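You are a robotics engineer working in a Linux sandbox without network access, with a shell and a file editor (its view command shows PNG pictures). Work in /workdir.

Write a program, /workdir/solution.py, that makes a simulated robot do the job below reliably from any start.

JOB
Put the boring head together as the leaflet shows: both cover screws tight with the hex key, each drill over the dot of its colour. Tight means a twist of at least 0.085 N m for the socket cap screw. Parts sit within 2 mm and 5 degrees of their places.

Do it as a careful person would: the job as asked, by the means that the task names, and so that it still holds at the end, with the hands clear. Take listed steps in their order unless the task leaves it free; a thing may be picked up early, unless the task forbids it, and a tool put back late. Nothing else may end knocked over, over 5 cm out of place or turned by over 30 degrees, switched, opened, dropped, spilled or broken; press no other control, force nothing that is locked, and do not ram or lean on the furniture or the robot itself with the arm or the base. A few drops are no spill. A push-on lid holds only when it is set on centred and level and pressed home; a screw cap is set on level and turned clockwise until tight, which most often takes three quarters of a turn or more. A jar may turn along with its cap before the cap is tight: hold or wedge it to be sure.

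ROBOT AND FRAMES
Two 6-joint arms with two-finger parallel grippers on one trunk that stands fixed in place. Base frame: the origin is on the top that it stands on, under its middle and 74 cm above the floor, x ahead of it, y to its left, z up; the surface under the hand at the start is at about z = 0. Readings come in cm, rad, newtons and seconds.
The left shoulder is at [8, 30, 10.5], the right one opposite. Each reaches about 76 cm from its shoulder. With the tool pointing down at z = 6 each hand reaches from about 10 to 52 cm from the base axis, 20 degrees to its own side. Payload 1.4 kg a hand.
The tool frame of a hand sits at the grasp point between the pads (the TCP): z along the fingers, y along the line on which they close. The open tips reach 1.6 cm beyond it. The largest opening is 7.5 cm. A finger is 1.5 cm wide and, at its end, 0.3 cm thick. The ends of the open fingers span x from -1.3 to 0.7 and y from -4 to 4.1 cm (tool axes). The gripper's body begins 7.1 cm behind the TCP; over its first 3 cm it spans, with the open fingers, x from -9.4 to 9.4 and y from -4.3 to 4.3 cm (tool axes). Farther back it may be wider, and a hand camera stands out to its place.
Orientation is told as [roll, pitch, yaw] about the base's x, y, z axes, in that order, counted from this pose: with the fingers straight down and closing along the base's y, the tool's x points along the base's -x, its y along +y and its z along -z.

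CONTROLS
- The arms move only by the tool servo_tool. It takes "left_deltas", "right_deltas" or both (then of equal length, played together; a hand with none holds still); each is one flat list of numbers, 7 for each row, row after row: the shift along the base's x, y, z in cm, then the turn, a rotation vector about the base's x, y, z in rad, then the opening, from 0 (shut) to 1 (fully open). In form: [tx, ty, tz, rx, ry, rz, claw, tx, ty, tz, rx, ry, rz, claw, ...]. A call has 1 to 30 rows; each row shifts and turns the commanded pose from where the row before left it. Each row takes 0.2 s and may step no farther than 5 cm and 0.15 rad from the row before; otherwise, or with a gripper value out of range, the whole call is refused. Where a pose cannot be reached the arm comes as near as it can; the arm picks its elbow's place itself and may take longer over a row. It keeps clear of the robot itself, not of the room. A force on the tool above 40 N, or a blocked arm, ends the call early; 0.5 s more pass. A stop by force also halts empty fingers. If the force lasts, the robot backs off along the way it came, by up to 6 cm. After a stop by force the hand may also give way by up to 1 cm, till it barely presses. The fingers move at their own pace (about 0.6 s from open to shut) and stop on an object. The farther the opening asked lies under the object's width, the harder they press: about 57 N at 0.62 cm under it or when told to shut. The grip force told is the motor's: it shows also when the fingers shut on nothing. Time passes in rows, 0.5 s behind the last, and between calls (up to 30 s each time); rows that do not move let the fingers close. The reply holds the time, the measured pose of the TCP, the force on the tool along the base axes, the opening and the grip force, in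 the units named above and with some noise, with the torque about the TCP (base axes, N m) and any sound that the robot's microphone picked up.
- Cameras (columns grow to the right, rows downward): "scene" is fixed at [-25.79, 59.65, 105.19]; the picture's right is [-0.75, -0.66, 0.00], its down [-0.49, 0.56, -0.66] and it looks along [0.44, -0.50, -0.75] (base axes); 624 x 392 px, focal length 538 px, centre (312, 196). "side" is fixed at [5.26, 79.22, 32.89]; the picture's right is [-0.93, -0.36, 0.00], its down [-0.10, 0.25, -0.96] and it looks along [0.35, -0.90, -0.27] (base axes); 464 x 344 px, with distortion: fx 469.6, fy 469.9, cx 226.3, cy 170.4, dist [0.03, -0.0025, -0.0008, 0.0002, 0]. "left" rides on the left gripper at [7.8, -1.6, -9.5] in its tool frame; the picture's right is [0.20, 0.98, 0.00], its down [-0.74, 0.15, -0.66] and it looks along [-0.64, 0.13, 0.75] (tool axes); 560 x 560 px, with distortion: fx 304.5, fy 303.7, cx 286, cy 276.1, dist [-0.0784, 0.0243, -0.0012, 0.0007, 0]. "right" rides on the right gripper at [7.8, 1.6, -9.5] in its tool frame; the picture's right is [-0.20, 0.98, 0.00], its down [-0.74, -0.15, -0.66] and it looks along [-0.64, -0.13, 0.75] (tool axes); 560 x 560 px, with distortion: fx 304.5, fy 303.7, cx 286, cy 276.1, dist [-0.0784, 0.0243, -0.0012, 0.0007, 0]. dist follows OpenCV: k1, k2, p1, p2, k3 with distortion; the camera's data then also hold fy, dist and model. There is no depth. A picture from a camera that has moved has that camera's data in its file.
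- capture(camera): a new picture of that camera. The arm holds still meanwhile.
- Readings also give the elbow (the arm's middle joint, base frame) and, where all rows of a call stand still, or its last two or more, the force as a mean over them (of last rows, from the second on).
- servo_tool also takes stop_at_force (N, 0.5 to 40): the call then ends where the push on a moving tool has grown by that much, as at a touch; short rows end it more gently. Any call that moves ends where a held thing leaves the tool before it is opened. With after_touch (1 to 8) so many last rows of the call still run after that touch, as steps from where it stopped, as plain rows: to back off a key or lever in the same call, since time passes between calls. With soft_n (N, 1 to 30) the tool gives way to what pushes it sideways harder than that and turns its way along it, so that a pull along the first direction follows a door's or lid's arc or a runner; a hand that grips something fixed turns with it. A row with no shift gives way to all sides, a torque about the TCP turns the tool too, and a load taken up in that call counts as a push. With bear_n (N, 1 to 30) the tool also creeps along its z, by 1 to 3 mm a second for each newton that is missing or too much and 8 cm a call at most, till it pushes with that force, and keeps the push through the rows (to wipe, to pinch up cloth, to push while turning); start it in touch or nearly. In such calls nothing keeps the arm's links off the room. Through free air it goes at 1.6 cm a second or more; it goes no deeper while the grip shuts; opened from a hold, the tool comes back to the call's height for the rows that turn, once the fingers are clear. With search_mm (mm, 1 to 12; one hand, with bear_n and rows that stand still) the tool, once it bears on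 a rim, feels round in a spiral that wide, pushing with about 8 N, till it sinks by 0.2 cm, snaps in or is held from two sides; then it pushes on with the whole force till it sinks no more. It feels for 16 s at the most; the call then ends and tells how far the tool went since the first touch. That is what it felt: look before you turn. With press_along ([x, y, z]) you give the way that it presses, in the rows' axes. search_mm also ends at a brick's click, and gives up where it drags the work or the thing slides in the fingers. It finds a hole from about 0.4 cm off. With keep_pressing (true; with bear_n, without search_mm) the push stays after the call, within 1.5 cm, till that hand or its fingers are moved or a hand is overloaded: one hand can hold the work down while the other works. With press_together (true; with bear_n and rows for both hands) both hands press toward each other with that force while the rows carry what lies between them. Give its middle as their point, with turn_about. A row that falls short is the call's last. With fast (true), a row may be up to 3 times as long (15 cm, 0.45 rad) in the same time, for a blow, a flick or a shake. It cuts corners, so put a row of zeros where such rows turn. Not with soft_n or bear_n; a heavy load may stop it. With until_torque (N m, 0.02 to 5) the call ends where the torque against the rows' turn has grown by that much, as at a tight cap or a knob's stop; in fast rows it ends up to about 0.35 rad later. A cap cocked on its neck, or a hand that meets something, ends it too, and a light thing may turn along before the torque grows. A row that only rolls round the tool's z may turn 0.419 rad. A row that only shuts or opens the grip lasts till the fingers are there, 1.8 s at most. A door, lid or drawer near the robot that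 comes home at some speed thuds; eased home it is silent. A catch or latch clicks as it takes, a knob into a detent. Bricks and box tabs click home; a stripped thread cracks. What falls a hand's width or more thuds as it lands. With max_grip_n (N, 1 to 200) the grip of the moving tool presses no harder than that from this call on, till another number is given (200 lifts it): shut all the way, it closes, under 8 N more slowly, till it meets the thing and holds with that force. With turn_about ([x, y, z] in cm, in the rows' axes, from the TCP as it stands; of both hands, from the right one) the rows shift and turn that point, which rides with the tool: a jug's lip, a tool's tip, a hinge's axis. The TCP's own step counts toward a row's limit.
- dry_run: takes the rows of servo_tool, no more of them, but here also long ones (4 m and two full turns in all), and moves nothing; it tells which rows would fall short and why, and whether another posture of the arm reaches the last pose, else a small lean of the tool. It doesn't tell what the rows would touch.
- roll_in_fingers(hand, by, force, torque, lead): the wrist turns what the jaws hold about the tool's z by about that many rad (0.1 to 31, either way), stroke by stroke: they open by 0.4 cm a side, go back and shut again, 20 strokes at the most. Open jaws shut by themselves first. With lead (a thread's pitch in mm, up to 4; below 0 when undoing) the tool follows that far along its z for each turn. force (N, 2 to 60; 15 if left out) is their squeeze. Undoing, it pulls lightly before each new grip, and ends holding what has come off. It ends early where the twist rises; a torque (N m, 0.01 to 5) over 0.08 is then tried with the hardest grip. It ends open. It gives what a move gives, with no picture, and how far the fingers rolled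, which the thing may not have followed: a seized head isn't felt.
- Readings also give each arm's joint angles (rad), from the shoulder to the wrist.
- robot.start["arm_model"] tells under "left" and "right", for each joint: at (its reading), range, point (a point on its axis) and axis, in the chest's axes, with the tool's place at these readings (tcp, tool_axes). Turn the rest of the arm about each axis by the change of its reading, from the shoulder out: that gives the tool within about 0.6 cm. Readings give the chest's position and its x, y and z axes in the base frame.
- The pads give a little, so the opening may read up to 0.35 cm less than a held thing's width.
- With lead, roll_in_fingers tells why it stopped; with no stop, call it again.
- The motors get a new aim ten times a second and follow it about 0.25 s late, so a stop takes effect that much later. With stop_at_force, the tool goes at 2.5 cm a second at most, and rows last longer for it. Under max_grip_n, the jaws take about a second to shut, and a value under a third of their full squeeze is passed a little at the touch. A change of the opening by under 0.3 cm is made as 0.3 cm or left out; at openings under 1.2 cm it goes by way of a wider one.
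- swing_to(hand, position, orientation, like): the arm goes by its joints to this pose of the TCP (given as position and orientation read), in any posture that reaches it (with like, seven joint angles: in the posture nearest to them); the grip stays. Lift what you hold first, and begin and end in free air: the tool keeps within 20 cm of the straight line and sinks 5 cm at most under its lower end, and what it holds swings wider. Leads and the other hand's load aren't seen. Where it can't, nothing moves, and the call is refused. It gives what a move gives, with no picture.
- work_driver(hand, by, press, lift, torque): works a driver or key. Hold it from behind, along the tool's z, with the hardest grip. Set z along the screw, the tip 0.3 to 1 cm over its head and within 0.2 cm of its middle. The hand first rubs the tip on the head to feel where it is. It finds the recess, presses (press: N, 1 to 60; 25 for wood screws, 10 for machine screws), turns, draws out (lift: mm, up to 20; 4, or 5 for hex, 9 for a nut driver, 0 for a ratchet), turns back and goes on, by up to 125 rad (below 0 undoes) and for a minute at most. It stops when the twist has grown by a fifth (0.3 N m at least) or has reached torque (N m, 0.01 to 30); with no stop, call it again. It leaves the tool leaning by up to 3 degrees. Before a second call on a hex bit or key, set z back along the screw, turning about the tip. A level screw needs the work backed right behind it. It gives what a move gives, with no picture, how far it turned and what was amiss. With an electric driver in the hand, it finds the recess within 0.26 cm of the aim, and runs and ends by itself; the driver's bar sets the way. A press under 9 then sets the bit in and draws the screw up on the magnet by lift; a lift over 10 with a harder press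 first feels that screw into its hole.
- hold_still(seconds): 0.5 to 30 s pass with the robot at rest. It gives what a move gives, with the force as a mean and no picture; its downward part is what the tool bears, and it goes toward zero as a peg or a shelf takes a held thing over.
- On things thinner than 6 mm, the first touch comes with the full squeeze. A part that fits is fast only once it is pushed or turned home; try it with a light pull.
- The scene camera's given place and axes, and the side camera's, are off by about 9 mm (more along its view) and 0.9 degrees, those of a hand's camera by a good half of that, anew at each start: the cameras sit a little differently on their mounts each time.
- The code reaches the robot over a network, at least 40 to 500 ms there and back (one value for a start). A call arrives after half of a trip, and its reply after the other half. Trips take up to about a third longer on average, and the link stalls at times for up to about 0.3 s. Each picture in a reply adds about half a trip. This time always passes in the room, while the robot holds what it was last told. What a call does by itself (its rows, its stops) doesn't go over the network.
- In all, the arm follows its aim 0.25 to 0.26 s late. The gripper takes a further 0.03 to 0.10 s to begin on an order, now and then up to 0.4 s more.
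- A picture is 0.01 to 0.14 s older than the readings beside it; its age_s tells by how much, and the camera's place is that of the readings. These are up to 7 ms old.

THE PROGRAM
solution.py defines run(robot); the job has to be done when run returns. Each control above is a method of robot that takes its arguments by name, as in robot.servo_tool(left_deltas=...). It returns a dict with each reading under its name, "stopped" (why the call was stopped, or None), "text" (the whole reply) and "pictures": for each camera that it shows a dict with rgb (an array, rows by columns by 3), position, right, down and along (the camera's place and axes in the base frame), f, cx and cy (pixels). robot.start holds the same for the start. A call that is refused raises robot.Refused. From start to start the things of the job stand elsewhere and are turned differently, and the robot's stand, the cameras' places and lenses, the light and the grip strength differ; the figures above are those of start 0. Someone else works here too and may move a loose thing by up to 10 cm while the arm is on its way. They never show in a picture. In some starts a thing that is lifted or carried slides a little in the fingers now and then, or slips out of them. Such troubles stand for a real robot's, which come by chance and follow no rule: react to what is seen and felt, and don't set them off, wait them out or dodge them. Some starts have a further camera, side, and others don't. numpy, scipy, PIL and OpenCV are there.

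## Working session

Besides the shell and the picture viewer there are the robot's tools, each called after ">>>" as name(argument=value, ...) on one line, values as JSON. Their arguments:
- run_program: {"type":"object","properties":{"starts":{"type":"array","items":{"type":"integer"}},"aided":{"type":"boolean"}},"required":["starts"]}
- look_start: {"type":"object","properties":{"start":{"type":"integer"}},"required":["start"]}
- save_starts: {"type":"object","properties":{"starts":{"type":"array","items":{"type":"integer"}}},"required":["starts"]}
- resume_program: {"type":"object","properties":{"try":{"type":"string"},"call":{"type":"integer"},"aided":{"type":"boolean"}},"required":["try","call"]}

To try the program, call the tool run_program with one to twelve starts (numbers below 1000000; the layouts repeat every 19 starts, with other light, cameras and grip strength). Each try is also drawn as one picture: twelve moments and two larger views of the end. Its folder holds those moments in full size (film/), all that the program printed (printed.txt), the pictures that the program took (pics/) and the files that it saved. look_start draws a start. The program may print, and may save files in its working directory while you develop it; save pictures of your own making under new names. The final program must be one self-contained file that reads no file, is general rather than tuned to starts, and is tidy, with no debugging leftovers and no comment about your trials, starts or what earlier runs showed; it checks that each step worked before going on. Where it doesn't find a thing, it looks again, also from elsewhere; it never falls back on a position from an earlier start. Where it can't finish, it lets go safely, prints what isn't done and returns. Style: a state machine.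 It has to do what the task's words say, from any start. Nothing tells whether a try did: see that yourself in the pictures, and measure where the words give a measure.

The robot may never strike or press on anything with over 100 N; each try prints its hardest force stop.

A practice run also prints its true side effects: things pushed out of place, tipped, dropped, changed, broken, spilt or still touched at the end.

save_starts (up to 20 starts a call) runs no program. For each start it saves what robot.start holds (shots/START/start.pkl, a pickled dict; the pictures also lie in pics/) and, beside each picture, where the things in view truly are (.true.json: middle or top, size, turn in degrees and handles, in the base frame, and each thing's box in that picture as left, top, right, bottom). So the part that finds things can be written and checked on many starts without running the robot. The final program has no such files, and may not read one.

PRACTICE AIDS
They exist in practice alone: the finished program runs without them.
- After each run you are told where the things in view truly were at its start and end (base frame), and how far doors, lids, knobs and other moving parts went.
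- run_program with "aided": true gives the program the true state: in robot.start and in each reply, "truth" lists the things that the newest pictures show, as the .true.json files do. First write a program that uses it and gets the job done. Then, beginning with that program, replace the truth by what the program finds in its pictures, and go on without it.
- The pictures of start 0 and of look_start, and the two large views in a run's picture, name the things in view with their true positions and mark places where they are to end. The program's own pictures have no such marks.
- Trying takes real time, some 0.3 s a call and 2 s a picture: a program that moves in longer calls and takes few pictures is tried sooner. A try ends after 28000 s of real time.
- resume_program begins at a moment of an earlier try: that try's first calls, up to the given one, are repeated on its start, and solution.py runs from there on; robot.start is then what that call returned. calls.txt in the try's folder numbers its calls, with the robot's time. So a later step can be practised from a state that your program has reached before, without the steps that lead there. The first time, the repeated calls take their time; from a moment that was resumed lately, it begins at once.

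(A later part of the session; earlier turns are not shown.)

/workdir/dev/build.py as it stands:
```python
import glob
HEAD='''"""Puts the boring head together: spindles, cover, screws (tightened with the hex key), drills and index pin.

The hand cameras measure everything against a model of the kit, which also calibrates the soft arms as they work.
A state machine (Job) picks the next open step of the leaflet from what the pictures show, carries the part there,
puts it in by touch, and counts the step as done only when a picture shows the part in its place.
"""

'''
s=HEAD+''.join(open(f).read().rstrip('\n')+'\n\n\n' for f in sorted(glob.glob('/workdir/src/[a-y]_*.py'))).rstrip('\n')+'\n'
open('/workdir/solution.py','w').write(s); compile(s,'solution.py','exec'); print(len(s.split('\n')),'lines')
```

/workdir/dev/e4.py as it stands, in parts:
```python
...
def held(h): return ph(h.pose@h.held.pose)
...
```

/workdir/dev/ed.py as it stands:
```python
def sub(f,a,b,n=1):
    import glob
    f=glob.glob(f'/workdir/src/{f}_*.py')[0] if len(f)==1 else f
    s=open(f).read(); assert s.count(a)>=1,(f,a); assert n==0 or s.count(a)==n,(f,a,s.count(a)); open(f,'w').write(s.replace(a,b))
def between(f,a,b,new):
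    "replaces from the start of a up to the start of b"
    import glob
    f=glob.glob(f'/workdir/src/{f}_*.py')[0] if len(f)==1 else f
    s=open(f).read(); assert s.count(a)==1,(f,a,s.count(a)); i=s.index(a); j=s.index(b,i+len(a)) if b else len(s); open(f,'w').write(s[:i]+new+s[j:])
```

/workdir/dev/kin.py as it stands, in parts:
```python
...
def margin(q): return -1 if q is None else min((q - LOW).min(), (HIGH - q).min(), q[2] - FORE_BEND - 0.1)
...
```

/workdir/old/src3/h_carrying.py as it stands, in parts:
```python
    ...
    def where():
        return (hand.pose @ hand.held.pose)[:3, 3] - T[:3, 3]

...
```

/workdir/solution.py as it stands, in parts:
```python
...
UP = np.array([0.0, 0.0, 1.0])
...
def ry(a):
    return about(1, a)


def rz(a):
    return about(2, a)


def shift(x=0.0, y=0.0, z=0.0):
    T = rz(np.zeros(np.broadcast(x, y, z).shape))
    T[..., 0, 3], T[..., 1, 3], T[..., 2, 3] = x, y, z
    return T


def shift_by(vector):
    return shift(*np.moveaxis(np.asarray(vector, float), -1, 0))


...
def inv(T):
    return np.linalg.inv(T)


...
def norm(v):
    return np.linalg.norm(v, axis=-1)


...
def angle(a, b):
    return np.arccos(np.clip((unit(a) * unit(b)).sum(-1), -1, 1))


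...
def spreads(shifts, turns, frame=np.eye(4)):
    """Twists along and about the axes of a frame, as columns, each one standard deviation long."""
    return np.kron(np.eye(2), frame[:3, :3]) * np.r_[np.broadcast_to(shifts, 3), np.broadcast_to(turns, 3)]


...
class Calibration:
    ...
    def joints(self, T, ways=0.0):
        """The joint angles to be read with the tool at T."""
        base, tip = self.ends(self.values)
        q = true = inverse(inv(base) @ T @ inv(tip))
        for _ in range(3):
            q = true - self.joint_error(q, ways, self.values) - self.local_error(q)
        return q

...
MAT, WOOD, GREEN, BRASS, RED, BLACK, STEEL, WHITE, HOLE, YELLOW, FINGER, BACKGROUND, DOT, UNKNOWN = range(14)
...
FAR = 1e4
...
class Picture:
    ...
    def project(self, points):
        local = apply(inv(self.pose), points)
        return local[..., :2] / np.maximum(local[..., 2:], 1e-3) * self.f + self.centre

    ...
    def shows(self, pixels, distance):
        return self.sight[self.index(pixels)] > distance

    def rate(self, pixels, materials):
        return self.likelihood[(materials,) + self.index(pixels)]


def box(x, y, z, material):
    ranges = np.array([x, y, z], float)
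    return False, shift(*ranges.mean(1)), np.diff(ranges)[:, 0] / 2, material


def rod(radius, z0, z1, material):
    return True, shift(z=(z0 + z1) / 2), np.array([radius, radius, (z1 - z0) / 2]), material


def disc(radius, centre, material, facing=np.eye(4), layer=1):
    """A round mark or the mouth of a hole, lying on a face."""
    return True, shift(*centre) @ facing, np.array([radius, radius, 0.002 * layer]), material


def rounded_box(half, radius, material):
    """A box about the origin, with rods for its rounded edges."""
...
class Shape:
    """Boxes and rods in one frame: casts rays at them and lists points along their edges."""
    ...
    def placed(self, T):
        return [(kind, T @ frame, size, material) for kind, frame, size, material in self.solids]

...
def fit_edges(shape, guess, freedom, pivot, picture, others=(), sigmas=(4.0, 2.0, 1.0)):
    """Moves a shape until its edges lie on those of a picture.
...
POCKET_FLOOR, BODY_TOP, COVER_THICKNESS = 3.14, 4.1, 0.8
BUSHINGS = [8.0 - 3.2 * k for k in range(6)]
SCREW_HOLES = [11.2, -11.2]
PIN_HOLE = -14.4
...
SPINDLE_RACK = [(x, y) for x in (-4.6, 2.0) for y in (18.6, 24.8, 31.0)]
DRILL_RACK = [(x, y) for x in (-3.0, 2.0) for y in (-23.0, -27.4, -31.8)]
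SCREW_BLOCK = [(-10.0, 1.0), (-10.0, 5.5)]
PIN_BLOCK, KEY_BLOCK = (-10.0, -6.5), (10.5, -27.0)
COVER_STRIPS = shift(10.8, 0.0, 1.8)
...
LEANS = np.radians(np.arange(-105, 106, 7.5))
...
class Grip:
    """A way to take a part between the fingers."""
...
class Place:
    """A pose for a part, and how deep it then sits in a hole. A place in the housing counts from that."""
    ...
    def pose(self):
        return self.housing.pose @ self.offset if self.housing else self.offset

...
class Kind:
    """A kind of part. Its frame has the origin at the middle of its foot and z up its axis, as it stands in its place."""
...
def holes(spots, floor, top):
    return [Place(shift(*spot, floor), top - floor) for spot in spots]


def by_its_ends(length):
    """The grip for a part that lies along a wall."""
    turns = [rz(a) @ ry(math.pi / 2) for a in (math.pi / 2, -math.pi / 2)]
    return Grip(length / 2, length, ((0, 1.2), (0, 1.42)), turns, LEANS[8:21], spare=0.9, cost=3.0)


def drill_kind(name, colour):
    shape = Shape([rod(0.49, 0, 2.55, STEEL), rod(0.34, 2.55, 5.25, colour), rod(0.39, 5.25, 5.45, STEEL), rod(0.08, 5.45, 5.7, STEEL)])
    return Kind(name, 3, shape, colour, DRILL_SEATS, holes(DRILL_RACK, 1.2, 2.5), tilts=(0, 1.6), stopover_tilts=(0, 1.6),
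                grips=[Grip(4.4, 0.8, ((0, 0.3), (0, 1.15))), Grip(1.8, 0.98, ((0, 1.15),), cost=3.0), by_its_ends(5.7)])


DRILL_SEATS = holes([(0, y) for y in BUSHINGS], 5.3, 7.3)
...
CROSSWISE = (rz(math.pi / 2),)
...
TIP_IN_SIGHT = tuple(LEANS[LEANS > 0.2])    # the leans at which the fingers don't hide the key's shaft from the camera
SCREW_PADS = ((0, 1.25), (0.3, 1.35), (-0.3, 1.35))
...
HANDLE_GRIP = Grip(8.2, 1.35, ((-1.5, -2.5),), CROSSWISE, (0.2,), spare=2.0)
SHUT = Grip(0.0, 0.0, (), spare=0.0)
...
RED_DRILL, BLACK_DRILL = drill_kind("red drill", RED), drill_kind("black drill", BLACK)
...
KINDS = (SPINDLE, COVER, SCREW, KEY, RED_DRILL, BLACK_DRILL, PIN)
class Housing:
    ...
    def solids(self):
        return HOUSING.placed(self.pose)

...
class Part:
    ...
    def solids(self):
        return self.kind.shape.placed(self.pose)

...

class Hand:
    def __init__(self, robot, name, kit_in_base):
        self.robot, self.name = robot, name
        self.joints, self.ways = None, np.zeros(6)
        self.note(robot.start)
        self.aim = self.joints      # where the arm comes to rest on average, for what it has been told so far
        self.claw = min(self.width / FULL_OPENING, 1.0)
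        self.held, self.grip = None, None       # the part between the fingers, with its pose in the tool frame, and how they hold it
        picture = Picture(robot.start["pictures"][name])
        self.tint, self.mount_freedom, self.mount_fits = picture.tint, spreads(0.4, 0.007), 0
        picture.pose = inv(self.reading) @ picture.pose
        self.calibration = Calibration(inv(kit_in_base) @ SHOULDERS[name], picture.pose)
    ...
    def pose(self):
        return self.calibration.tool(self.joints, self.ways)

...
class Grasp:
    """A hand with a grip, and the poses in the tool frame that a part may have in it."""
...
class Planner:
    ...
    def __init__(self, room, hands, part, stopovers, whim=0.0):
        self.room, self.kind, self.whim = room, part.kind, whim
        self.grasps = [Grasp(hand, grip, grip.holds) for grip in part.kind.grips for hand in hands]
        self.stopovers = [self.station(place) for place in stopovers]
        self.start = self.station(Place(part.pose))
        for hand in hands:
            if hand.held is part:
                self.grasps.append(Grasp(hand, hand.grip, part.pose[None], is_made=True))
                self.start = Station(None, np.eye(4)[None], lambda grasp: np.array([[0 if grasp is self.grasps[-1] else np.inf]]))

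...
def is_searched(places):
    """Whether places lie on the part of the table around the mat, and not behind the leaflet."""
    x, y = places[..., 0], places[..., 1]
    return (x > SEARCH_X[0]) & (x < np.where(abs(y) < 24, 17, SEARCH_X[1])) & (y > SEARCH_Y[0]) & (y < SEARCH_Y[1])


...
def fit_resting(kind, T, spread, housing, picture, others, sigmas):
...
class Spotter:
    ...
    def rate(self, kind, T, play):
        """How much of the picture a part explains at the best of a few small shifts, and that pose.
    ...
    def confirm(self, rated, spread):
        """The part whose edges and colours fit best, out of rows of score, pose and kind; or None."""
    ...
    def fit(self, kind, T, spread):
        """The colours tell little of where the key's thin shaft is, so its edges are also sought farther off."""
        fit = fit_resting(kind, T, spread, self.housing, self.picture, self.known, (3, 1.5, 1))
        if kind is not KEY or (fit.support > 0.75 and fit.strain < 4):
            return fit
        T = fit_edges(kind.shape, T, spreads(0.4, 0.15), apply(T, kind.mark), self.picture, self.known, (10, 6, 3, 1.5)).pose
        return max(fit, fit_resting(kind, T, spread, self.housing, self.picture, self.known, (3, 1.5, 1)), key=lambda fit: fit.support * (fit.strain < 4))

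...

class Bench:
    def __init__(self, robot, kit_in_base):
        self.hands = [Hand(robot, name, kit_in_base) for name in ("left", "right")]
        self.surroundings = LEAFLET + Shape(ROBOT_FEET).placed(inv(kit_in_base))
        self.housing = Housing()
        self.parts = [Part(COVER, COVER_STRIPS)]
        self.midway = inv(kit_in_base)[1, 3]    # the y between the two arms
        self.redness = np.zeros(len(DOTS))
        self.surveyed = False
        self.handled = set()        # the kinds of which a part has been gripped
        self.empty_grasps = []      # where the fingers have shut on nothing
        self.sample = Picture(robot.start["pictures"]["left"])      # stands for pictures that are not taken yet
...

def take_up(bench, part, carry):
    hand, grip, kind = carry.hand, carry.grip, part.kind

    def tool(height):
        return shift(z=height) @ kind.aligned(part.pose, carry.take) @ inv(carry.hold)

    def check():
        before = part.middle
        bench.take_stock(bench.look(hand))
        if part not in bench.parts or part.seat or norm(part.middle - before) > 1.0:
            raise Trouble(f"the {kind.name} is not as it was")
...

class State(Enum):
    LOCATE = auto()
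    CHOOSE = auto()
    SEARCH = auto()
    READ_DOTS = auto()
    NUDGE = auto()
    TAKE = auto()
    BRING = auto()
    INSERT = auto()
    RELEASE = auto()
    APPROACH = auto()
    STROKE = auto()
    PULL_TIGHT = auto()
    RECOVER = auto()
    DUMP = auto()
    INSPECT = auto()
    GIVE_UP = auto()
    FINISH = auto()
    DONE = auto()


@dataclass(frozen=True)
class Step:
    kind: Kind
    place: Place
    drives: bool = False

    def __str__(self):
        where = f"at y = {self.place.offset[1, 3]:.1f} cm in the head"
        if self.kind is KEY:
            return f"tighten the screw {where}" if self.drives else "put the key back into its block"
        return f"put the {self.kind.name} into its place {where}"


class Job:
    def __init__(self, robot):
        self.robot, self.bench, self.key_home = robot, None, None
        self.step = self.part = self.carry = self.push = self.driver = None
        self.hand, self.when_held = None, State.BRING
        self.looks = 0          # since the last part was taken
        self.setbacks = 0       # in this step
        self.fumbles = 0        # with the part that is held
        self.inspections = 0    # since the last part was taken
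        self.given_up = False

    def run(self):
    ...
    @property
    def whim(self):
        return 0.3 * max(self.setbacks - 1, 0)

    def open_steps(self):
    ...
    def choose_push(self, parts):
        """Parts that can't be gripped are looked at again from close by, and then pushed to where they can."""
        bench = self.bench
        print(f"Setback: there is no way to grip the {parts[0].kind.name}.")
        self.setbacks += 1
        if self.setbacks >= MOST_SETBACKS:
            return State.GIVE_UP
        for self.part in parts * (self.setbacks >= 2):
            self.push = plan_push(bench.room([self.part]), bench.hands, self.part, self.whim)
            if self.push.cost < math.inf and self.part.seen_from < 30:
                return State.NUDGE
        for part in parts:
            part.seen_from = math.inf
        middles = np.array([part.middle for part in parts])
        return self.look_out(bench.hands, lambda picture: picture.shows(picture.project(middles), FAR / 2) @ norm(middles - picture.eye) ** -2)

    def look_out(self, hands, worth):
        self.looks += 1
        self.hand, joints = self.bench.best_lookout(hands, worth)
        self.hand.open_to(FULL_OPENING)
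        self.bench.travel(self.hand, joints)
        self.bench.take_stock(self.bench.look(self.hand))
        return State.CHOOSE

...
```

```bash
cd /workdir; cat src/d_things.py; sed -n 222,236p src/g_bench.py
```

```text
# ---------------------------------------------------------------------------
# The kit, in its own frame: the origin is on the table under the middle of the housing as it is laid out
# ---------------------------------------------------------------------------

MAT_X, MAT_Y, MAT_TOP = (-15.97, 15.89), (-41.4, 38.44), 0.9
POCKET_FLOOR, BODY_TOP, COVER_THICKNESS = 3.14, 4.1, 0.8
BUSHINGS = [8.0 - 3.2 * k for k in range(6)]
SCREW_HOLES = [11.2, -11.2]
PIN_HOLE = -14.4
DOTS = np.array([(-2.9, y, 2.8) for y in BUSHINGS])
SPINDLE_RACK = [(x, y) for x in (-4.6, 2.0) for y in (18.6, 24.8, 31.0)]
DRILL_RACK = [(x, y) for x in (-3.0, 2.0) for y in (-23.0, -27.4, -31.8)]
SCREW_BLOCK = [(-10.0, 1.0), (-10.0, 5.5)]
PIN_BLOCK, KEY_BLOCK = (-10.0, -6.5), (10.5, -27.0)
COVER_STRIPS = shift(10.8, 0.0, 1.8)


def board_shape():
    """The table with the mat, and the racks and blocks that are fixed on it."""
    def block(at, half_x, half_y, top):
        return box((at[0] - half_x, at[0] + half_x), (at[1] - half_y, at[1] + half_y), (MAT_TOP, top), WOOD)

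    solids = [
        box((-50, 40), (-70, 70), (-4, 0), WOOD),
        box(MAT_X, MAT_Y, (0, MAT_TOP), WOOD), box(MAT_X, MAT_Y, (MAT_TOP, MAT_TOP + 0.02), MAT),
        block((-1.3, 24.8), 5.1, 8.0, 2.1), block((-0.5, -27.4), 3.8, 5.7, 2.5), block(KEY_BLOCK, 1.6, 1.6, 3.9),
        block(PIN_BLOCK, 1.3, 1.3, 2.3), block((-10.0, 3.25), 1.3, 3.55, 2.1), disc(0.45, (*PIN_BLOCK, 2.3), HOLE),
        block((10.77, 6.4), 3.16, 0.39, 1.78), block((10.77, -6.4), 3.16, 0.39, 1.78)]
    solids += [disc(0.53, (*at, 2.1), HOLE) for at in SPINDLE_RACK] + [disc(0.33, (*at, 2.1), HOLE) for at in SCREW_BLOCK]
    return Shape(solids)


def housing_shape():
    solids = [
        box((-3.76, 3.76), (-16.17, 13.13), (MAT_TOP, 1.4), GREEN), box((-1.58, 1.58), (-15.78, -12.6), (1.4, BODY_TOP), GREEN),
        box((-2.9, 2.9), (-12.6, 12.6), (1.4, POCKET_FLOOR), STEEL), box((-2.902, -2.9), (-10.03, 10.03), (1.87, 3.73), WHITE),
        disc(0.41, (0, PIN_HOLE, BODY_TOP), HOLE)]
    for side in (-1, 1):
        solids += [box(sorted((1.9 * side, 2.9 * side)), (-12.6, 12.6), (POCKET_FLOOR, BODY_TOP), STEEL),
                   box((-1.9, 1.9), sorted((9.9 * side, 12.6 * side)), (POCKET_FLOOR, BODY_TOP), STEEL)]
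    for y, dot in zip(BUSHINGS, DOTS):
        solids += [disc(0.75, (0, y, POCKET_FLOOR), BRASS), disc(0.48, (0, y, POCKET_FLOOR), HOLE, layer=2),
                   disc(0.69, dot, DOT, ry(math.pi / 2), layer=2)]
    return Shape(solids + [disc(0.29, (0, y, BODY_TOP), HOLE) for y in SCREW_HOLES])


def kit_shape(head, pose):
    return Shape(BOARD.solids + head.placed(pose))


BOARD, HOUSING = board_shape(), housing_shape()
LEAFLET = Shape([box((0, 0.4), (-24, 22), (0, 34), UNKNOWN)]).placed(shift(17.6) @ ry(0.45))
ROBOT_FEET = (Shape([rod(5.5, 0, 70, FINGER)]).solids
              + [solid for y in (-30, 30) for solid in Shape([rod(5.0, 0, 14, FINGER), box((-4, 4), (-10.5, 10.5), (0, 0.6), FINGER)]).placed(shift(6, y))])


LEANS = np.radians(np.arange(-105, 106, 7.5))


@dataclass(eq=False)
class Grip:
    """A way to take a part between the fingers."""
    height: float       # where along its axis they take it
    width: float        # its width there
    pads: tuple         # the points between the fingers, as x and z of the tool, that may meet this place
    turns: tuple = (np.eye(4),)     # how the part may be turned, with the fingers closing along y
    leans: tuple = tuple(LEANS)     # how the tool may lean about that line
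    spare: float = 1.2  # how much wider than the part the fingers open
    cost: float = 0.0

    @property
    def holds(self):
        """The poses that the part may have in the tool frame."""
        return np.array([shift(x, 0, z) @ DOWN @ ry(lean) @ turn @ shift(z=-self.height)
                         for lean in self.leans for x, z in self.pads for turn in self.turns])

    @property
    def opening(self):
        return min(self.width + self.spare, FULL_OPENING)


@dataclass(eq=False)
class Place:
    """A pose for a part, and how deep it then sits in a hole. A place in the housing counts from that."""
    offset: np.ndarray
    depth: float = 0.0
    housing: "Housing" = None

    @property
    def pose(self):
        return self.housing.pose @ self.offset if self.housing else self.offset

    def moved_to(self, pose):
        return replace(self, offset=self.offset @ inv(self.pose) @ pose)


@dataclass(eq=False)
class Kind:
    """A kind of part. Its frame has the origin at the middle of its foot and z up its axis, as it stands in its place."""
    name: str
    count: int
    shape: Shape
    colour: int         # the material by which it is spotted
    seats: list         # where it belongs in the housing
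    sockets: list       # where the racks hold it
    tilts: tuple        # the tilts of its axis at which it can rest on a flat top, the likeliest first
    stopover_tilts: tuple
    grips: list
    lift: float = 3.6   # how far straight up from a place the hand begins and ends
    is_round: bool = True
    on_end: tuple = ()  # the tilts at which it rests a quarter turn round, on one end of its handle

    def __post_init__(self):
        """Where there is little room, each grip can also be taken with the fingers barely open."""
        self.grips += [replace(grip, spare=0.5, cost=grip.cost + 2.5) for grip in self.grips]

    @cached_property
    def length(self):
        return float(self.shape.outline[:, 2].max())

    @property
    def middle(self):
        return UP * self.length / 2

    @cached_property
    def mark(self):
        """The middle of what shows its colour."""
        return self.shape.frames[self.shape.materials[:-1] == self.colour, :3, 3].mean(0)

    def headings(self, tilt, count):
        """The ways that it can be turned on a top, as far as they look different."""
        return np.arange(count if 0 < tilt < math.pi or not self.is_round else 1) * 2 * math.pi / count

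    def resting(self, tilt, heading, place):
        """Its pose at rest on a top, with its middle over a place."""
        T = rz(heading) @ ry(tilt) @ rz(math.pi / 2 * (tilt in self.on_end))
        middle = apply(T, self.middle)
        return shift(place[0] - middle[0], place[1] - middle[1], place[2] - apply(T, self.shape.outline)[:, 2].min()) @ T

    def nearest_rest(self, T, level):
        """Its pose at rest on a top of some height that comes nearest to the pose T."""
        place = (*apply(T, self.middle)[:2], level)
        rests = [self.resting(tilt, heading_of(T) if self.is_round else yaw_of(spun @ inv(self.resting(tilt, 0, place))), place)
                 for tilt in self.tilts for spun in ([T] if self.is_round else self.spins(T))]
        return min(rests, key=lambda rest: self.turn_between(rest, T))

    def turn_between(self, A, B):
        return norm(difference(self.aligned(A, B), B)[3:])

    def spins(self, T):
        """The pose T in each of the spins about its axis in which it looks the same and may be held."""
        if not self.is_round:
            return T @ rz(np.array([0, math.pi]))
        tilt = tilt_of(T)
        level = shift_by(T[:3, 3]) @ rz(heading_of(T)) @ ry(tilt)
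        return level @ rz(np.arange(0, 2 * math.pi, math.pi / 12 if math.sin(tilt) < 0.3 else math.pi))

    def aligned(self, T, like):
        """The pose T, spun about its axis to come as near to the pose like as it can while it looks the same."""
        if self.is_round:
            return shift_by(T[:3, 3]) @ turn_onto(like[:3, 2], T[:3, 2]) @ shift_by(-like[:3, 3]) @ like
        return T if T[:3, 1] @ like[:3, 1] > 0 else T @ rz(math.pi)


def holes(spots, floor, top):
    return [Place(shift(*spot, floor), top - floor) for spot in spots]


def by_its_ends(length):
    """The grip for a part that lies along a wall."""
    turns = [rz(a) @ ry(math.pi / 2) for a in (math.pi / 2, -math.pi / 2)]
    return Grip(length / 2, length, ((0, 1.2), (0, 1.42)), turns, LEANS[8:21], spare=0.9, cost=3.0)


def drill_kind(name, colour):
    shape = Shape([rod(0.49, 0, 2.55, STEEL), rod(0.34, 2.55, 5.25, colour), rod(0.39, 5.25, 5.45, STEEL), rod(0.08, 5.45, 5.7, STEEL)])
    return Kind(name, 3, shape, colour, DRILL_SEATS, holes(DRILL_RACK, 1.2, 2.5), tilts=(0, 1.6), stopover_tilts=(0, 1.6),
                grips=[Grip(4.4, 0.8, ((0, 0.3), (0, 1.15))), Grip(1.8, 0.98, ((0, 1.15),), cost=3.0), by_its_ends(5.7)])


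DRILL_SEATS = holes([(0, y) for y in BUSHINGS], 5.3, 7.3)
TIGHT_SCREW_FOOT = 3.5
KEY_PLAY = 0.22     # in a socket: it makes the key lean in a shallow one
CROSSWISE = (rz(math.pi / 2),)
HANDLE_ENDS = [rz(a) @ ry(math.pi / 2) @ shift(y=y) for a in (math.pi / 2, -math.pi / 2) for y in (-2.6, 2.6)]     # for a key that lies flat
TIP_IN_SIGHT = tuple(LEANS[LEANS > 0.2])    # the leans at which the fingers don't hide the key's shaft from the camera
SCREW_PADS = ((0, 1.25), (0.3, 1.35), (-0.3, 1.35))
# Held by its handle, the key has its axis through the wrist's centre, so that the arm stays put while it turns the key.
HANDLE_GRIP = Grip(8.2, 1.35, ((-1.5, -2.5),), CROSSWISE, (0.2,), spare=2.0)

SHUT = Grip(0.0, 0.0, (), spare=0.0)

SPINDLE = Kind(
    "spindle", 6, Shape([rod(0.49, 0, 1.08, STEEL), rod(1.66, 1.08, 1.84, BRASS), rod(0.79, 1.84, 5.17, STEEL), disc(0.49, (0, 0, 5.17), HOLE)]),
    BRASS, holes([(0, y) for y in BUSHINGS[::-1]], 2.08, POCKET_FLOOR), holes(SPINDLE_RACK, 1.1, 2.1),
    tilts=(0, 0.78, 1.78), stopover_tilts=(0, 0.78, 1.78),
    grips=[Grip(3.9, 1.57, ((0, 0.3), (0, 0.9))), Grip(1.46, 3.3, ((0, 1.1),), cost=3.0), by_its_ends(5.17)])
COVER = Kind(
    "cover", 1, Shape([box((-2.72, 2.72), (-12.5, 12.5), (0, COVER_THICKNESS), STEEL)]
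                      + [disc(0.81, (0, y, COVER_THICKNESS), HOLE) for y in BUSHINGS] + [disc(0.3, (0, y, COVER_THICKNESS), HOLE) for y in SCREW_HOLES]),
    STEEL, [Place(shift(z=BODY_TOP), 3.15)], [Place(COVER_STRIPS)],
    tilts=(0,), stopover_tilts=(), grips=[Grip(0.45, 5.44, ((0, 1.25), (0.3, 1.25)), CROSSWISE, spare=2.0)], lift=4.0, is_round=False)
SCREW = Kind(
    "screw", 2, Shape([rod(0.275, 0.04, 1.4, BLACK), rod(0.47, 1.4, 1.97, BLACK)]),
    BLACK, holes([(0, y) for y in SCREW_HOLES[::-1]], 4.0, BODY_TOP + COVER_THICKNESS), holes(SCREW_BLOCK, 0.9, 2.1),
    tilts=(1.4, 0.7, math.pi), stopover_tilts=(1.4,),
    grips=[Grip(1.7, 1.0, SCREW_PADS), Grip(0.65, 0.55, ((0, 1.3), (0, 1.42)), leans=LEANS[2::3], cost=3.0), by_its_ends(2.0)])
KEY = Kind(
    "key", 1, Shape([rod(0.28, 0.07, 7.2, STEEL)] + Shape(rounded_box((0.8, 3.6, 0.9), 0.4, YELLOW)).placed(shift(z=8.1))),
    YELLOW, [], holes([KEY_BLOCK], 1.1, 3.9) + holes(SCREW_BLOCK, 1.2, 2.1),
    tilts=(1.56, 1.15, 1.58, 1.9, math.pi, 0), on_end=(1.15, 1.58), stopover_tilts=(1.56, 1.15, math.pi), lift=5.8, is_round=False,
    grips=[HANDLE_GRIP, Grip(8.1, 1.55, ((0, 0.6),), CROSSWISE, TIP_IN_SIGHT, spare=2.0, cost=3.0), Grip(8.1, 1.75, ((0, 1.2),), HANDLE_ENDS, spare=2.0, cost=3.0),
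           Grip(3.4, 0.55, ((0, 1.2),), leans=tuple(LEANS + math.pi), spare=2.0, cost=7.0)])
RED_DRILL, BLACK_DRILL = drill_kind("red drill", RED), drill_kind("black drill", BLACK)
PIN = Kind(
    "index pin", 1, Shape([rod(0.375, 0, 1.83, BRASS), rod(0.68, 1.83, 3.45, BRASS), rod(0.22, 3.45, 4.9, BRASS)]),
    BRASS, holes([(0, PIN_HOLE)], 2.27, BODY_TOP), holes([PIN_BLOCK], 0.9, 2.3),
    tilts=(0, 1.42, 1.85), stopover_tilts=(0, 1.42),
    grips=[Grip(2.75, 1.36, ((0, 0.9), (0, 1.1))), Grip(4.3, 0.5, ((0, 1.1),), cost=2.0), by_its_ends(4.9)])
KINDS = (SPINDLE, COVER, SCREW, KEY, RED_DRILL, BLACK_DRILL, PIN)


class Housing:
    """The body of the head. It stands loose on the mat, and its seats go with it when it slides."""

    def __init__(self):
        self.pose = np.eye(4)
        own = {seat: replace(seat, housing=self) for kind in KINDS for seat in kind.seats}
        self.seats = {kind: [own[seat] for seat in kind.seats] for kind in KINDS}

    @property
    def solids(self):
        return HOUSING.placed(self.pose)

    def slides(self, pivot):
        """The twists about a pivot by which a push may slide it, as columns."""
        return np.array([(0.3, 0, 0, 0, 0, 0), (0, 0.3, 0, 0, 0, 0), 0.02 * np.r_[np.cross(UP, pivot - self.pose[:3, 3]), UP]]).T


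@dataclass(eq=False)
class Part:
    kind: Kind
    pose: np.ndarray
    seen_from: float = math.inf     # the distance from which its pose was measured
    seat: Place = None      # where it sits in the housing, once it does
    doubts: int = 0         # how many pictures in a row have not shown it there
    tight: bool = False

    @property
    def solids(self):
        return self.kind.shape.placed(self.pose)

    @property
    def middle(self):
        return apply(self.pose, self.kind.middle)

    def update(self, pose, seen_from, housing):
        """Takes over a measured pose, and notes whether that is one of its seats."""
        self.pose, self.seen_from, self.doubts, self.seat = pose, seen_from, 0, None
        for seat in housing.seats[self.kind]:
            gaps = apply(pose, self.kind.shape.outline) - apply(self.kind.aligned(seat.pose, pose), self.kind.shape.outline)
            if seen_from < 30 and norm(gaps[:, :2]).mean() < 0.2 and -0.7 < gaps[:, 2].max() < 0.16:
                self.seat = seat


# ---------------------------------------------------------------------------
# The gripper, in the tool frame; a finger's y counts outward from its inner face
# ---------------------------------------------------------------------------

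FULL_OPENING = 7.5
# Cross-sections of a finger from its tip to its root: z, x of its front and back edges, x of its ridge, and its thickness there.
FINGER_SECTIONS = ((1.6, 0.55, -0.48, 0.6, 0.26), (0.2, 0.7, -1.75, 0.6, 0.5), (-1.96, 0.95, -3.7, 0.6, 1.1),
                   (-3.6, 1.15, -6.0, 0.6, 1.85), (-5.3, 1.3, -10.5, 0.6, 3.0))
FINGER_OUTLINE = np.array([(-3.7, 0.13, -1.96), (-1.75, 0, 0.2), (-0.48, 0, 1.58), (0.53, 0.01, 1.6),
                           (0.61, 0.26, 1.6), (0.61, 0.75, -1.13), (0.61, 1.6, -3.18)])
FINGER_OUTLINE_POINTS = (20, 20, 10, 4, 30, 30)
FINGER_CORNERS = np.array([[(front, 0, z), (ridge, thick, z), (back, 0.15 + thick * 0.25, z), (back, 0, z)]
                           for z, front, back, ridge, thick in FINGER_SECTIONS])
WRIST_BALLS = np.array([(3.5, 0, 0, 4.0), (7.0, 0, 0, 4.0), (0, 0, 7.4, 5.0), (0, 0, 0, 4.5)])


def both_fingers(points, width):
    points = points + (0, width / 2, 0)
    return np.array([points, points * (1, -1, 1)])


def finger_skin():
    """Points on a finger's surface, closer together toward its tip, each with the berth that it should be given."""
    rows = []
    for lower, upper, spacing in zip(FINGER_CORNERS, FINGER_CORNERS[1:], (0.45, 0.7, 1.0, 1.3)):
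        for ring in np.linspace(lower, upper, math.ceil((lower[0, 2] - upper[0, 2]) / spacing), endpoint=False):
            for a, b in zip(ring, np.roll(ring, -1, 0)):
                rows.extend(np.linspace(a, b, math.ceil(norm(b - a) / spacing), endpoint=False))
    points = np.array(rows)
    return points, np.interp(-points[:, 2], (-1.6, 0, 5), (0, 0.08, 0.5))


FINGER_SKIN, FINGER_BERTH = finger_skin()


def gripper_balls(width, mount):
    """Balls, as rows of x, y, z and radius, that cover the fingers, the gripper's body and its camera."""
    fingers = np.c_[both_fingers(FINGER_SKIN, width).reshape(-1, 3), np.tile(FINGER_BERTH, 2)]
    rail = [(x, y, -6.6, 1.7) for x in np.linspace(-10, 0.3, 6) for y in np.linspace(-1, 1, 6) * max(4.3, width / 2 + 2)]
    motor = [(-4.4, 0, z, 3.8) for z in (-10, -13)]
    camera = [(*point, 2.1) for point in np.linspace((0, 0, -9.5), mount[:3, 3] + (0.7, 0, -0.8), 5)]
    return np.vstack([fingers, rail, motor, camera])


def hide_behind_gripper(picture, width):
    """Shortens the sight of a picture, whose pose is in the tool frame, where the gripper is in the way."""
    rows, cols = picture.sight.shape
    rays = picture.rays(np.moveaxis(np.mgrid[0.5:rows:2, 0.5:cols:2][::-1], 0, -1)).astype(np.float32)
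    sight = np.full(rays.shape[:2], FAR, np.float32)
    pieces = [both_fingers(FINGER_CORNERS[k:k + 2].reshape(-1, 3), width) for k in range(len(FINGER_CORNERS) - 1)]
    body = np.array([(x, y, z) for x in (-11, 1.4) for y in (-8, 8) for z in (-8, -5.0)])
    for corners in [finger for pair in pieces for finger in pair] + [body]:
        pixels = picture.project(corners) / 2
        (u0, v0), (u1, v1) = pixels.min(0).clip(0).astype(int), pixels.max(0).clip(0, FAR).astype(int) + 2
        planes = ConvexHull(corners).equations
        toward = rays[v0:v1, u0:u1] @ planes[:, :3].T + 1e-9
        meets = -(planes[:, :3] @ picture.eye + planes[:, 3]) / toward
        enter, leave = np.where(toward < 0, meets, 0).max(-1), np.where(toward > 0, meets, FAR).min(-1)
        sight[v0:v1, u0:u1] = np.minimum(sight[v0:v1, u0:u1], np.where(enter < leave, enter, FAR))
    sight = cv2.resize(cv2.erode(sight, np.ones((3, 3))), (cols, rows), interpolation=cv2.INTER_NEAREST)
    picture.sight = np.minimum(picture.sight, sight)


class FingerOutline:
    """The edges of the two fingers that the hand's own camera sees against the background."""

    def __init__(self, width):
        steps = np.concatenate([k + (np.arange(n) + 0.5) / n for k, n in enumerate(FINGER_OUTLINE_POINTS)])
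        k = steps.astype(int)
        tangents = FINGER_OUTLINE[k + 1] - FINGER_OUTLINE[k]
        self.points = both_fingers(FINGER_OUTLINE[k] + tangents * (steps - k)[:, None], width).reshape(-1, 3)
        self.tangents = np.vstack([tangents, tangents * (-1, 1, -1)])

    def visible_edges(self, picture, T, others):
        world = apply(T, self.points)
        along = picture.project(world + 0.01 * self.tangents @ T[:3, :3].T) - picture.project(world)
        return self.points, unit(along) @ QUARTER_TURN, np.array([[BACKGROUND], [FINGER]]).repeat(len(world), 1)


                and Shape(self.known).distance(apply(fit.pose, COVER.shape.outline), 1).min() > -0.4]
        return fits and self.accept(Part(COVER, max(fits, key=lambda fit: fit.found * fit.support ** 2).pose))

    def parts(self, missed, handled=()):
        """The parts that show anew. A missed part may have fallen against something, and onto the head if it has been handled."""
        found = [self.find_cover()] if COVER in missed else []
        found += [self.confirm([(*self.rate(kind, socket.pose, 0.15), kind)], 0.1) for kind in KINDS if kind.is_round for socket in kind.sockets
                  if norm(socket.pose[:3, 3] - self.picture.eye) < 50
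                  and abs(Shape(self.known).distance(apply(socket.pose, kind.middle + UP * 0.7), 1)) > 0.5]
        found += self.coloured(KINDS, missed, 0.9, self.free > 0)
        fallen = [kind for kind in missed if kind in handled and kind is not COVER and not any(part and part.kind is kind for part in found)]
        if fallen:
            found += self.coloured(fallen, fallen, 0.6, self.include_head())
        return [part for part in found if part]
```

```bash
cd /workdir; cat dev/ed.py; awk '{ if (length($0)>140) c++ } END {print c}' solution.py; awk '{ if (length($0)>146) print FNR": "$0 }' solution.py
```

```text
def sub(f,a,b,n=1):
    import glob
    f=glob.glob(f'/workdir/src/{f}_*.py')[0] if len(f)==1 else f
    s=open(f).read(); assert s.count(a)>=1,(f,a); assert n==0 or s.count(a)==n,(f,a,s.count(a)); open(f,'w').write(s.replace(a,b))
def between(f,a,b,new):
    "replaces from the start of a up to the start of b"
    import glob
    f=glob.glob(f'/workdir/src/{f}_*.py')[0] if len(f)==1 else f
    s=open(f).read(); assert s.count(a)==1,(f,a,s.count(a)); i=s.index(a); j=s.index(b,i+len(a)) if b else len(s); open(f,'w').write(s[:i]+new+s[j:])
18
685:               + [solid for y in (-30, 30) for solid in Shape([rod(5.0, 0, 14, FINGER), box((-4, 4), (-10.5, 10.5), (0, 0.6), FINGER)]).placed(shift(6, y))])
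831:                       + [disc(0.81, (0, y, COVER_THICKNESS), HOLE) for y in BUSHINGS] + [disc(0.3, (0, y, COVER_THICKNESS), HOLE) for y in SCREW_HOLES]),
843:     grips=[HANDLE_GRIP, Grip(8.1, 1.55, ((0, 0.6),), CROSSWISE, TIP_IN_SIGHT, spare=2.0, cost=3.0), Grip(8.1, 1.75, ((0, 1.2),), HANDLE_ENDS, spare=2.0, cost=3.0),
1370:     """The poses of rest that a part near the pose T may be in, the nearest first, and the twists about its middle by which it may differ from them."""
1420:         return {m: np.log((likelihood[m] + 0.03) / behind).clip(-0.4 if m in (STEEL, HOLE) else -1.5, 1.5) for m in (BRASS, RED, BLACK, YELLOW, STEEL, HOLE)}
1527:         return max(fit, fit_resting(kind, T, spread, self.housing, self.picture, self.known, (3, 1.5, 1)), key=lambda fit: fit.support * (fit.strain < 4))
```

```bash
cd /workdir; awk '{ if (length($0)>140) print FNR": "$0 }' solution.py
```

```text
298:         self.rgb = cv2.remap(data["rgb"].astype(np.float32), mx - 0.5, my - 0.5, cv2.INTER_CUBIC, borderMode=cv2.BORDER_REPLICATE).clip(0, 255)
685:               + [solid for y in (-30, 30) for solid in Shape([rod(5.0, 0, 14, FINGER), box((-4, 4), (-10.5, 10.5), (0, 0.6), FINGER)]).placed(shift(6, y))])
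816: HANDLE_ENDS = [rz(a) @ ry(math.pi / 2) @ shift(y=y) for a in (math.pi / 2, -math.pi / 2) for y in (-2.6, 2.6)]     # for a key that lies flat
825:     "spindle", 6, Shape([rod(0.49, 0, 1.08, STEEL), rod(1.66, 1.08, 1.84, BRASS), rod(0.79, 1.84, 5.17, STEEL), disc(0.49, (0, 0, 5.17), HOLE)]),
831:                       + [disc(0.81, (0, y, COVER_THICKNESS), HOLE) for y in BUSHINGS] + [disc(0.3, (0, y, COVER_THICKNESS), HOLE) for y in SCREW_HOLES]),
843:     grips=[HANDLE_GRIP, Grip(8.1, 1.55, ((0, 0.6),), CROSSWISE, TIP_IN_SIGHT, spare=2.0, cost=3.0), Grip(8.1, 1.75, ((0, 1.2),), HANDLE_ENDS, spare=2.0, cost=3.0),
1204:             cost = (np.interp(margin[good], (0.0, 0.1, 0.3), (4, 1, 0)) + 3 * np.maximum(0.5 - clear, 0) + angle(tools[good][:, :3, 2], -UP) ** 2
1322:                 costs = cost + np.mean([grasp.costs(room, part.kind, T[None])[:, 0] for T in shift_by(ways[:gains.argmax() + 1]) @ part.pose], 0)
1336: LOOKOUTS = ((13, 17, 0.0), (20, 20, 0.25), (29, 19, 0.35), (27, 15, 0.0), (38, 15, 0.25), (46, 15, 0.45))   # reach, height and lean of the tool
1370:     """The poses of rest that a part near the pose T may be in, the nearest first, and the twists about its middle by which it may differ from them."""
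1420:         return {m: np.log((likelihood[m] + 0.03) / behind).clip(-0.4 if m in (STEEL, HOLE) else -1.5, 1.5) for m in (BRASS, RED, BLACK, YELLOW, STEEL, HOLE)}
1527:         return max(fit, fit_resting(kind, T, spread, self.housing, self.picture, self.known, (3, 1.5, 1)), key=lambda fit: fit.support * (fit.strain < 4))
1556:         found += [self.confirm([(*self.rate(kind, socket.pose, 0.15), kind)], 0.1) for kind in KINDS if kind.is_round for socket in kind.sockets
1560:         fallen = [kind for kind in missed if kind in handled and kind is not COVER and not any(part and part.kind is kind for part in found)]
1715:         """The pose of the head, as far as it is built, given the board's fit to a picture. Where it doesn't show well, its pose as it was."""
1775:         self.unseen = np.maximum(self.unseen, np.exp(-norm(off_mat) / 4) * is_searched(self.cells) * np.where(self.cells[:, 2] > 1.5, 0.4, 1))
1872:             fit = fit_edges(hand.held.kind.shape, shift_by(error) @ pose, spreads(0.002, 0.06 * norm(error) + 0.001, tool), pose[:3, 3] + error,
2373:         return self.look_out(bench.hands, lambda picture: picture.shows(picture.project(middles), FAR / 2) @ norm(middles - picture.eye) ** -2)
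```

```bash
cd /workdir/dev; cat > /tmp/t1.py <<'E'
from ed import *
sub('c','''        self.rgb = cv2.remap(data["rgb"].astype(np.float32), mx - 0.5, my - 0.5, cv2.INTER_CUBIC, borderMode=cv2.BORDER_REPLICATE).clip(0, 255)
''','''        rgb = data["rgb"].astype(np.float32)
        self.rgb = cv2.remap(rgb, mx - 0.5, my - 0.5, cv2.INTER_CUBIC, borderMode=cv2.BORDER_REPLICATE).clip(0, 255)
''')
between('d','ROBOT_FEET = ','LEANS = np','''ARM_FOOT = Shape([rod(5.0, 0, 14, FINGER), box((-4, 4), (-10.5, 10.5), (0, 0.6), FINGER)])
ROBOT_FEET = [rod(5.5, 0, 70, FINGER)] + ARM_FOOT.placed(shift(6, -30)) + ARM_FOOT.placed(shift(6, 30))     # in the base frame


# ---------------------------------------------------------------------------
# The parts: their shapes, their places and the ways to grip them
# ---------------------------------------------------------------------------

''')
sub('d','''HANDLE_ENDS = [rz(a) @ ry(math.pi / 2) @ shift(y=y) for a in (math.pi / 2, -math.pi / 2) for y in (-2.6, 2.6)]     # for a key that lies flat
''','''# A key that lies flat can be taken by either end of its handle.
HANDLE_ENDS = [rz(a) @ ry(math.pi / 2) @ shift(y=y) for a in (math.pi / 2, -math.pi / 2) for y in (-2.6, 2.6)]
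''')
between('d','SPINDLE = Kind(','RED_DRILL, BLACK_DRILL =','''SPINDLE = Kind(
    "spindle", count=6, colour=BRASS,
    shape=Shape([rod(0.49, 0, 1.08, STEEL), rod(1.66, 1.08, 1.84, BRASS), rod(0.79, 1.84, 5.17, STEEL), disc(0.49, (0, 0, 5.17), HOLE)]),
    seats=holes([(0, y) for y in BUSHINGS[::-1]], 2.08, POCKET_FLOOR), sockets=holes(SPINDLE_RACK, 1.1, 2.1),
    tilts=(0, 0.78, 1.78), stopover_tilts=(0, 0.78, 1.78),
    grips=[Grip(3.9, 1.57, ((0, 0.3), (0, 0.9))), Grip(1.46, 3.3, ((0, 1.1),), cost=3.0), by_its_ends(5.17)])
COVER = Kind(
    "cover", count=1, colour=STEEL, is_round=False, lift=4.0,
    shape=Shape([box((-2.72, 2.72), (-12.5, 12.5), (0, COVER_THICKNESS), STEEL)]
                + [disc(0.81, (0, y, COVER_THICKNESS), HOLE) for y in BUSHINGS]
                + [disc(0.3, (0, y, COVER_THICKNESS), HOLE) for y in SCREW_HOLES]),
    seats=[Place(shift(z=BODY_TOP), 3.15)], sockets=[Place(COVER_STRIPS)],
    tilts=(0,), stopover_tilts=(),
    grips=[Grip(0.45, 5.44, ((0, 1.25), (0.3, 1.25)), CROSSWISE, spare=2.0)])
SCREW = Kind(
    "screw", count=2, colour=BLACK,
    shape=Shape([rod(0.275, 0.04, 1.4, BLACK), rod(0.47, 1.4, 1.97, BLACK)]),
    seats=holes([(0, y) for y in SCREW_HOLES[::-1]], 4.0, BODY_TOP + COVER_THICKNESS), sockets=holes(SCREW_BLOCK, 0.9, 2.1),
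    tilts=(1.4, 0.7, math.pi), stopover_tilts=(1.4,),
    grips=[Grip(1.7, 1.0, SCREW_PADS), Grip(0.65, 0.55, ((0, 1.3), (0, 1.42)), leans=LEANS[2::3], cost=3.0), by_its_ends(2.0)])
KEY = Kind(
    "key", count=1, colour=YELLOW, is_round=False, lift=5.8,
    shape=Shape([rod(0.28, 0.07, 7.2, STEEL)] + Shape(rounded_box((0.8, 3.6, 0.9), 0.4, YELLOW)).placed(shift(z=8.1))),
    seats=[], sockets=holes([KEY_BLOCK], 1.1, 3.9) + holes(SCREW_BLOCK, 1.2, 2.1),
    tilts=(1.56, 1.15, 1.58, 1.9, math.pi, 0), on_end=(1.15, 1.58), stopover_tilts=(1.56, 1.15, math.pi),
    grips=[HANDLE_GRIP,
           Grip(8.1, 1.55, ((0, 0.6),), CROSSWISE, TIP_IN_SIGHT, spare=2.0, cost=3.0),
           Grip(8.1, 1.75, ((0, 1.2),), HANDLE_ENDS, spare=2.0, cost=3.0),
           Grip(3.4, 0.55, ((0, 1.2),), leans=tuple(LEANS + math.pi), spare=2.0, cost=7.0)])
''')
between('d','PIN = Kind(','KINDS = (','''PIN = Kind(
    "index pin", count=1, colour=BRASS,
    shape=Shape([rod(0.375, 0, 1.83, BRASS), rod(0.68, 1.83, 3.45, BRASS), rod(0.22, 3.45, 4.9, BRASS)]),
    seats=holes([(0, PIN_HOLE)], 2.27, BODY_TOP), sockets=holes([PIN_BLOCK], 0.9, 2.3),
    tilts=(0, 1.42, 1.85), stopover_tilts=(0, 1.42),
    grips=[Grip(2.75, 1.36, ((0, 0.9), (0, 1.1))), Grip(4.3, 0.5, ((0, 1.1),), cost=2.0), by_its_ends(4.9)])
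''')
between('d','def drill_kind','DRILL_SEATS = ','''def drill_kind(name, colour):
    return Kind(
        name, count=3, colour=colour,
        shape=Shape([rod(0.49, 0, 2.55, STEEL), rod(0.34, 2.55, 5.25, colour), rod(0.39, 5.25, 5.45, STEEL), rod(0.08, 5.45, 5.7, STEEL)]),
        seats=DRILL_SEATS, sockets=holes(DRILL_RACK, 1.2, 2.5),
        tilts=(0, 1.6), stopover_tilts=(0, 1.6),
        grips=[Grip(4.4, 0.8, ((0, 0.3), (0, 1.15))), Grip(1.8, 0.98, ((0, 1.15),), cost=3.0), by_its_ends(5.7)])


''')
sub('d','''class Part:
    kind: Kind
''','''class Part:
    """A part with its pose in the kit's frame, or in the tool frame while it is held."""
    kind: Kind
''')
sub('f','''            cost = (np.interp(margin[good], (0.0, 0.1, 0.3), (4, 1, 0)) + 3 * np.maximum(0.5 - clear, 0) + angle(tools[good][:, :3, 2], -UP) ** 2
                    + 0.3 * joints[0, :, 4] ** 2 + 0.1 * joints[0, :, 5] ** 2)
''','''            cost = (np.interp(margin[good], (0.0, 0.1, 0.3), (4, 1, 0)) + 3 * np.maximum(0.5 - clear, 0)
                    + angle(tools[good][:, :3, 2], -UP) ** 2 + 0.3 * joints[0, :, 4] ** 2 + 0.1 * joints[0, :, 5] ** 2)
''')
sub('f','''            for hand in hands:
                grasp = Grasp(hand, SHUT, inv(tools) @ part.pose)
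                costs = cost + np.mean([grasp.costs(room, part.kind, T[None])[:, 0] for T in shift_by(ways[:gains.argmax() + 1]) @ part.pose], 0)
''','''            passed = shift_by(ways[:gains.argmax() + 1]) @ part.pose
            for hand in hands:
                grasp = Grasp(hand, SHUT, inv(tools) @ part.pose)
                costs = cost + np.mean([grasp.costs(room, part.kind, T[None])[:, 0] for T in passed], 0)
''')
sub('g','''LOOKOUTS = ((13, 17, 0.0), (20, 20, 0.25), (29, 19, 0.35), (27, 15, 0.0), (38, 15, 0.25), (46, 15, 0.45))   # reach, height and lean of the tool
''','''# The reach, height and lean of the tool for a look at the bench
LOOKOUTS = ((13, 17, 0.0), (20, 20, 0.25), (29, 19, 0.35), (27, 15, 0.0), (38, 15, 0.25), (46, 15, 0.45))
''')
sub('g','''    """The poses of rest that a part near the pose T may be in, the nearest first, and the twists about its middle by which it may differ from them."""
''','''    """The poses of rest that a part near the pose T may be in, the nearest first, and by what twists it may differ from them."""
''')
sub('g','''        return {m: np.log((likelihood[m] + 0.03) / behind).clip(-0.4 if m in (STEEL, HOLE) else -1.5, 1.5) for m in (BRASS, RED, BLACK, YELLOW, STEEL, HOLE)}
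''','''        return {m: np.log((likelihood[m] + 0.03) / behind).clip(-0.4 if m in (STEEL, HOLE) else -1.5, 1.5)
                for m in (BRASS, RED, BLACK, YELLOW, STEEL, HOLE)}
''')
sub('g','''        return max(fit, fit_resting(kind, T, spread, self.housing, self.picture, self.known, (3, 1.5, 1)), key=lambda fit: fit.support * (fit.strain < 4))
''','''        refit = fit_resting(kind, T, spread, self.housing, self.picture, self.known, (3, 1.5, 1))
        return max(fit, refit, key=lambda fit: fit.support * (fit.strain < 4))
''')
sub('g','''        found += [self.confirm([(*self.rate(kind, socket.pose, 0.15), kind)], 0.1) for kind in KINDS if kind.is_round for socket in kind.sockets
                  if norm(socket.pose[:3, 3] - self.picture.eye) < 50
''','''        found += [self.confirm([(*self.rate(kind, socket.pose, 0.15), kind)], 0.1)
                  for kind in KINDS if kind.is_round for socket in kind.sockets
                  if norm(socket.pose[:3, 3] - self.picture.eye) < 50
''')
sub('g','''        fallen = [kind for kind in missed if kind in handled and kind is not COVER and not any(part and part.kind is kind for part in found)]
''','''        seen = {part.kind for part in found if part}
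        fallen = [kind for kind in missed if kind in handled and kind is not COVER and kind not in seen]
''')
sub('g','''        """The pose of the head, as far as it is built, given the board's fit to a picture. Where it doesn't show well, its pose as it was."""
''','''        """The pose of the head, given the board's fit to a picture. Where it doesn't show well, its pose as it was."""
''')
sub('g','''        self.unseen = np.maximum(self.unseen, np.exp(-norm(off_mat) / 4) * is_searched(self.cells) * np.where(self.cells[:, 2] > 1.5, 0.4, 1))
''','''        likely = np.exp(-norm(off_mat) / 4) * is_searched(self.cells) * np.where(self.cells[:, 2] > 1.5, 0.4, 1)
        self.unseen = np.maximum(self.unseen, likely)
''')
sub('g','''class Bench:
    def __init__''','''class Bench:
    """The two hands, the housing and the parts that have been seen, and where it is still worth looking for others."""

    def __init__''')
sub('h','''            fit = fit_edges(hand.held.kind.shape, shift_by(error) @ pose, spreads(0.002, 0.06 * norm(error) + 0.001, tool), pose[:3, 3] + error,
                            picture, bench.fixtures + bench.solids(), (6, 3, 1.5, 1))
''','''            fit = fit_edges(hand.held.kind.shape, shift_by(error) @ pose, spreads(0.002, 0.06 * norm(error) + 0.001, tool),
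                            pose[:3, 3] + error, picture, bench.fixtures + bench.solids(), (6, 3, 1.5, 1))
''')
sub('h','''def take_up(bench, part, carry):
''','''def take_up(bench, part, carry):
    """Grips a part and lifts it. It is looked at on the way down, the opening is checked, and it has to show in the fingers."""
''')
sub('e','''class Hand:
    def __init__''','''class Hand:
    """Its poses count in the kit's frame and are the true ones, as far as its calibration knows them."""

    def __init__''')
sub('j','''        middles = np.array([part.middle for part in parts])
        return self.look_out(bench.hands, lambda picture: picture.shows(picture.project(middles), FAR / 2) @ norm(middles - picture.eye) ** -2)
''','''        middles = np.array([part.middle for part in parts])
        return self.look_out(
            bench.hands, lambda picture: picture.shows(picture.project(middles), FAR / 2) @ norm(middles - picture.eye) ** -2)
''')
sub('j','''class Job:
    def __init__''','''class Job:
    """Each state has a method of its name, which does its work and returns the next state. Any trouble leads to RECOVER."""

    def __init__''')
sub('j','''    def whim(self):
''','''    def whim(self):
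        """How far the plans stray from the best one, so that a try that has failed isn't merely repeated."""
''')
sub('j','''class Step:
    kind: Kind
''','''class Step:
    """A part goes to a place; or, where it drives, the key tightens the screw in that place."""
    kind: Kind
''')
between('j','class State(Enum):','@dataclass(frozen=True)','''class State(Enum):
    LOCATE = auto()         # find the kit in the fixed cameras' pictures
    CHOOSE = auto()         # decide what comes next
    SEARCH = auto()         # look for parts with a hand's camera
    READ_DOTS = auto()      # look at the coloured dots on the housing
    NUDGE = auto()          # push a part to where it can be gripped
    TAKE = auto()           # grip a part and lift it
    BRING = auto()          # carry it over its place
    INSERT = auto()         # put it in, or down
    RELEASE = auto()        # let go, and see whether it sits there
    APPROACH = auto()       # bring the key over a screw
    STROKE = auto()         # turn the screw by one stroke
    PULL_TIGHT = auto()     # turn on till the twist is high enough
    RECOVER = auto()        # get clear after a trouble, and look anew
    DUMP = auto()           # lay down a part that is held badly
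    INSPECT = auto()        # look over the finished head
    GIVE_UP = auto()        # leave the assembly, and put the key back
    FINISH = auto()         # park the hands and report
    DONE = auto()


''')
E
PYTHONPATH=$PYTHONPATH:. python /tmp/t1.py; cd ..; python dev/build.py; awk '{ if (length($0)>140) print FNR": "$0 }' solution.py
cat > /tmp/cmp.py <<'E'
import importlib.util,numpy as np,sys
def load(p,n):
    s=importlib.util.spec_from_file_location(n,p); m=importlib.util.module_from_spec(s); sys.modules[n]=m; s.loader.exec_module(m); return m
a=load('/workdir/old/solution_039.py','a'); b=load('/workdir/solution.py','b')
def same(x,y):
    if isinstance(x,(list,tuple)): return len(x)==len(y) and all(same(p,q) for p,q in zip(x,y))
    if isinstance(x,np.ndarray): return np.allclose(x,y)
    if hasattr(x,'__dict__') and not isinstance(x,type): return all(same(v,getattr(y,k)) for k,v in vars(x).items())
    return x==y
print([same(p,q) for p,q in zip(a.KINDS,b.KINDS)],same(a.ROBOT_FEET,b.ROBOT_FEET))
E
python /tmp/cmp.py
```

```text
2539 lines
[True, True, True, True, True, True, True] True
```

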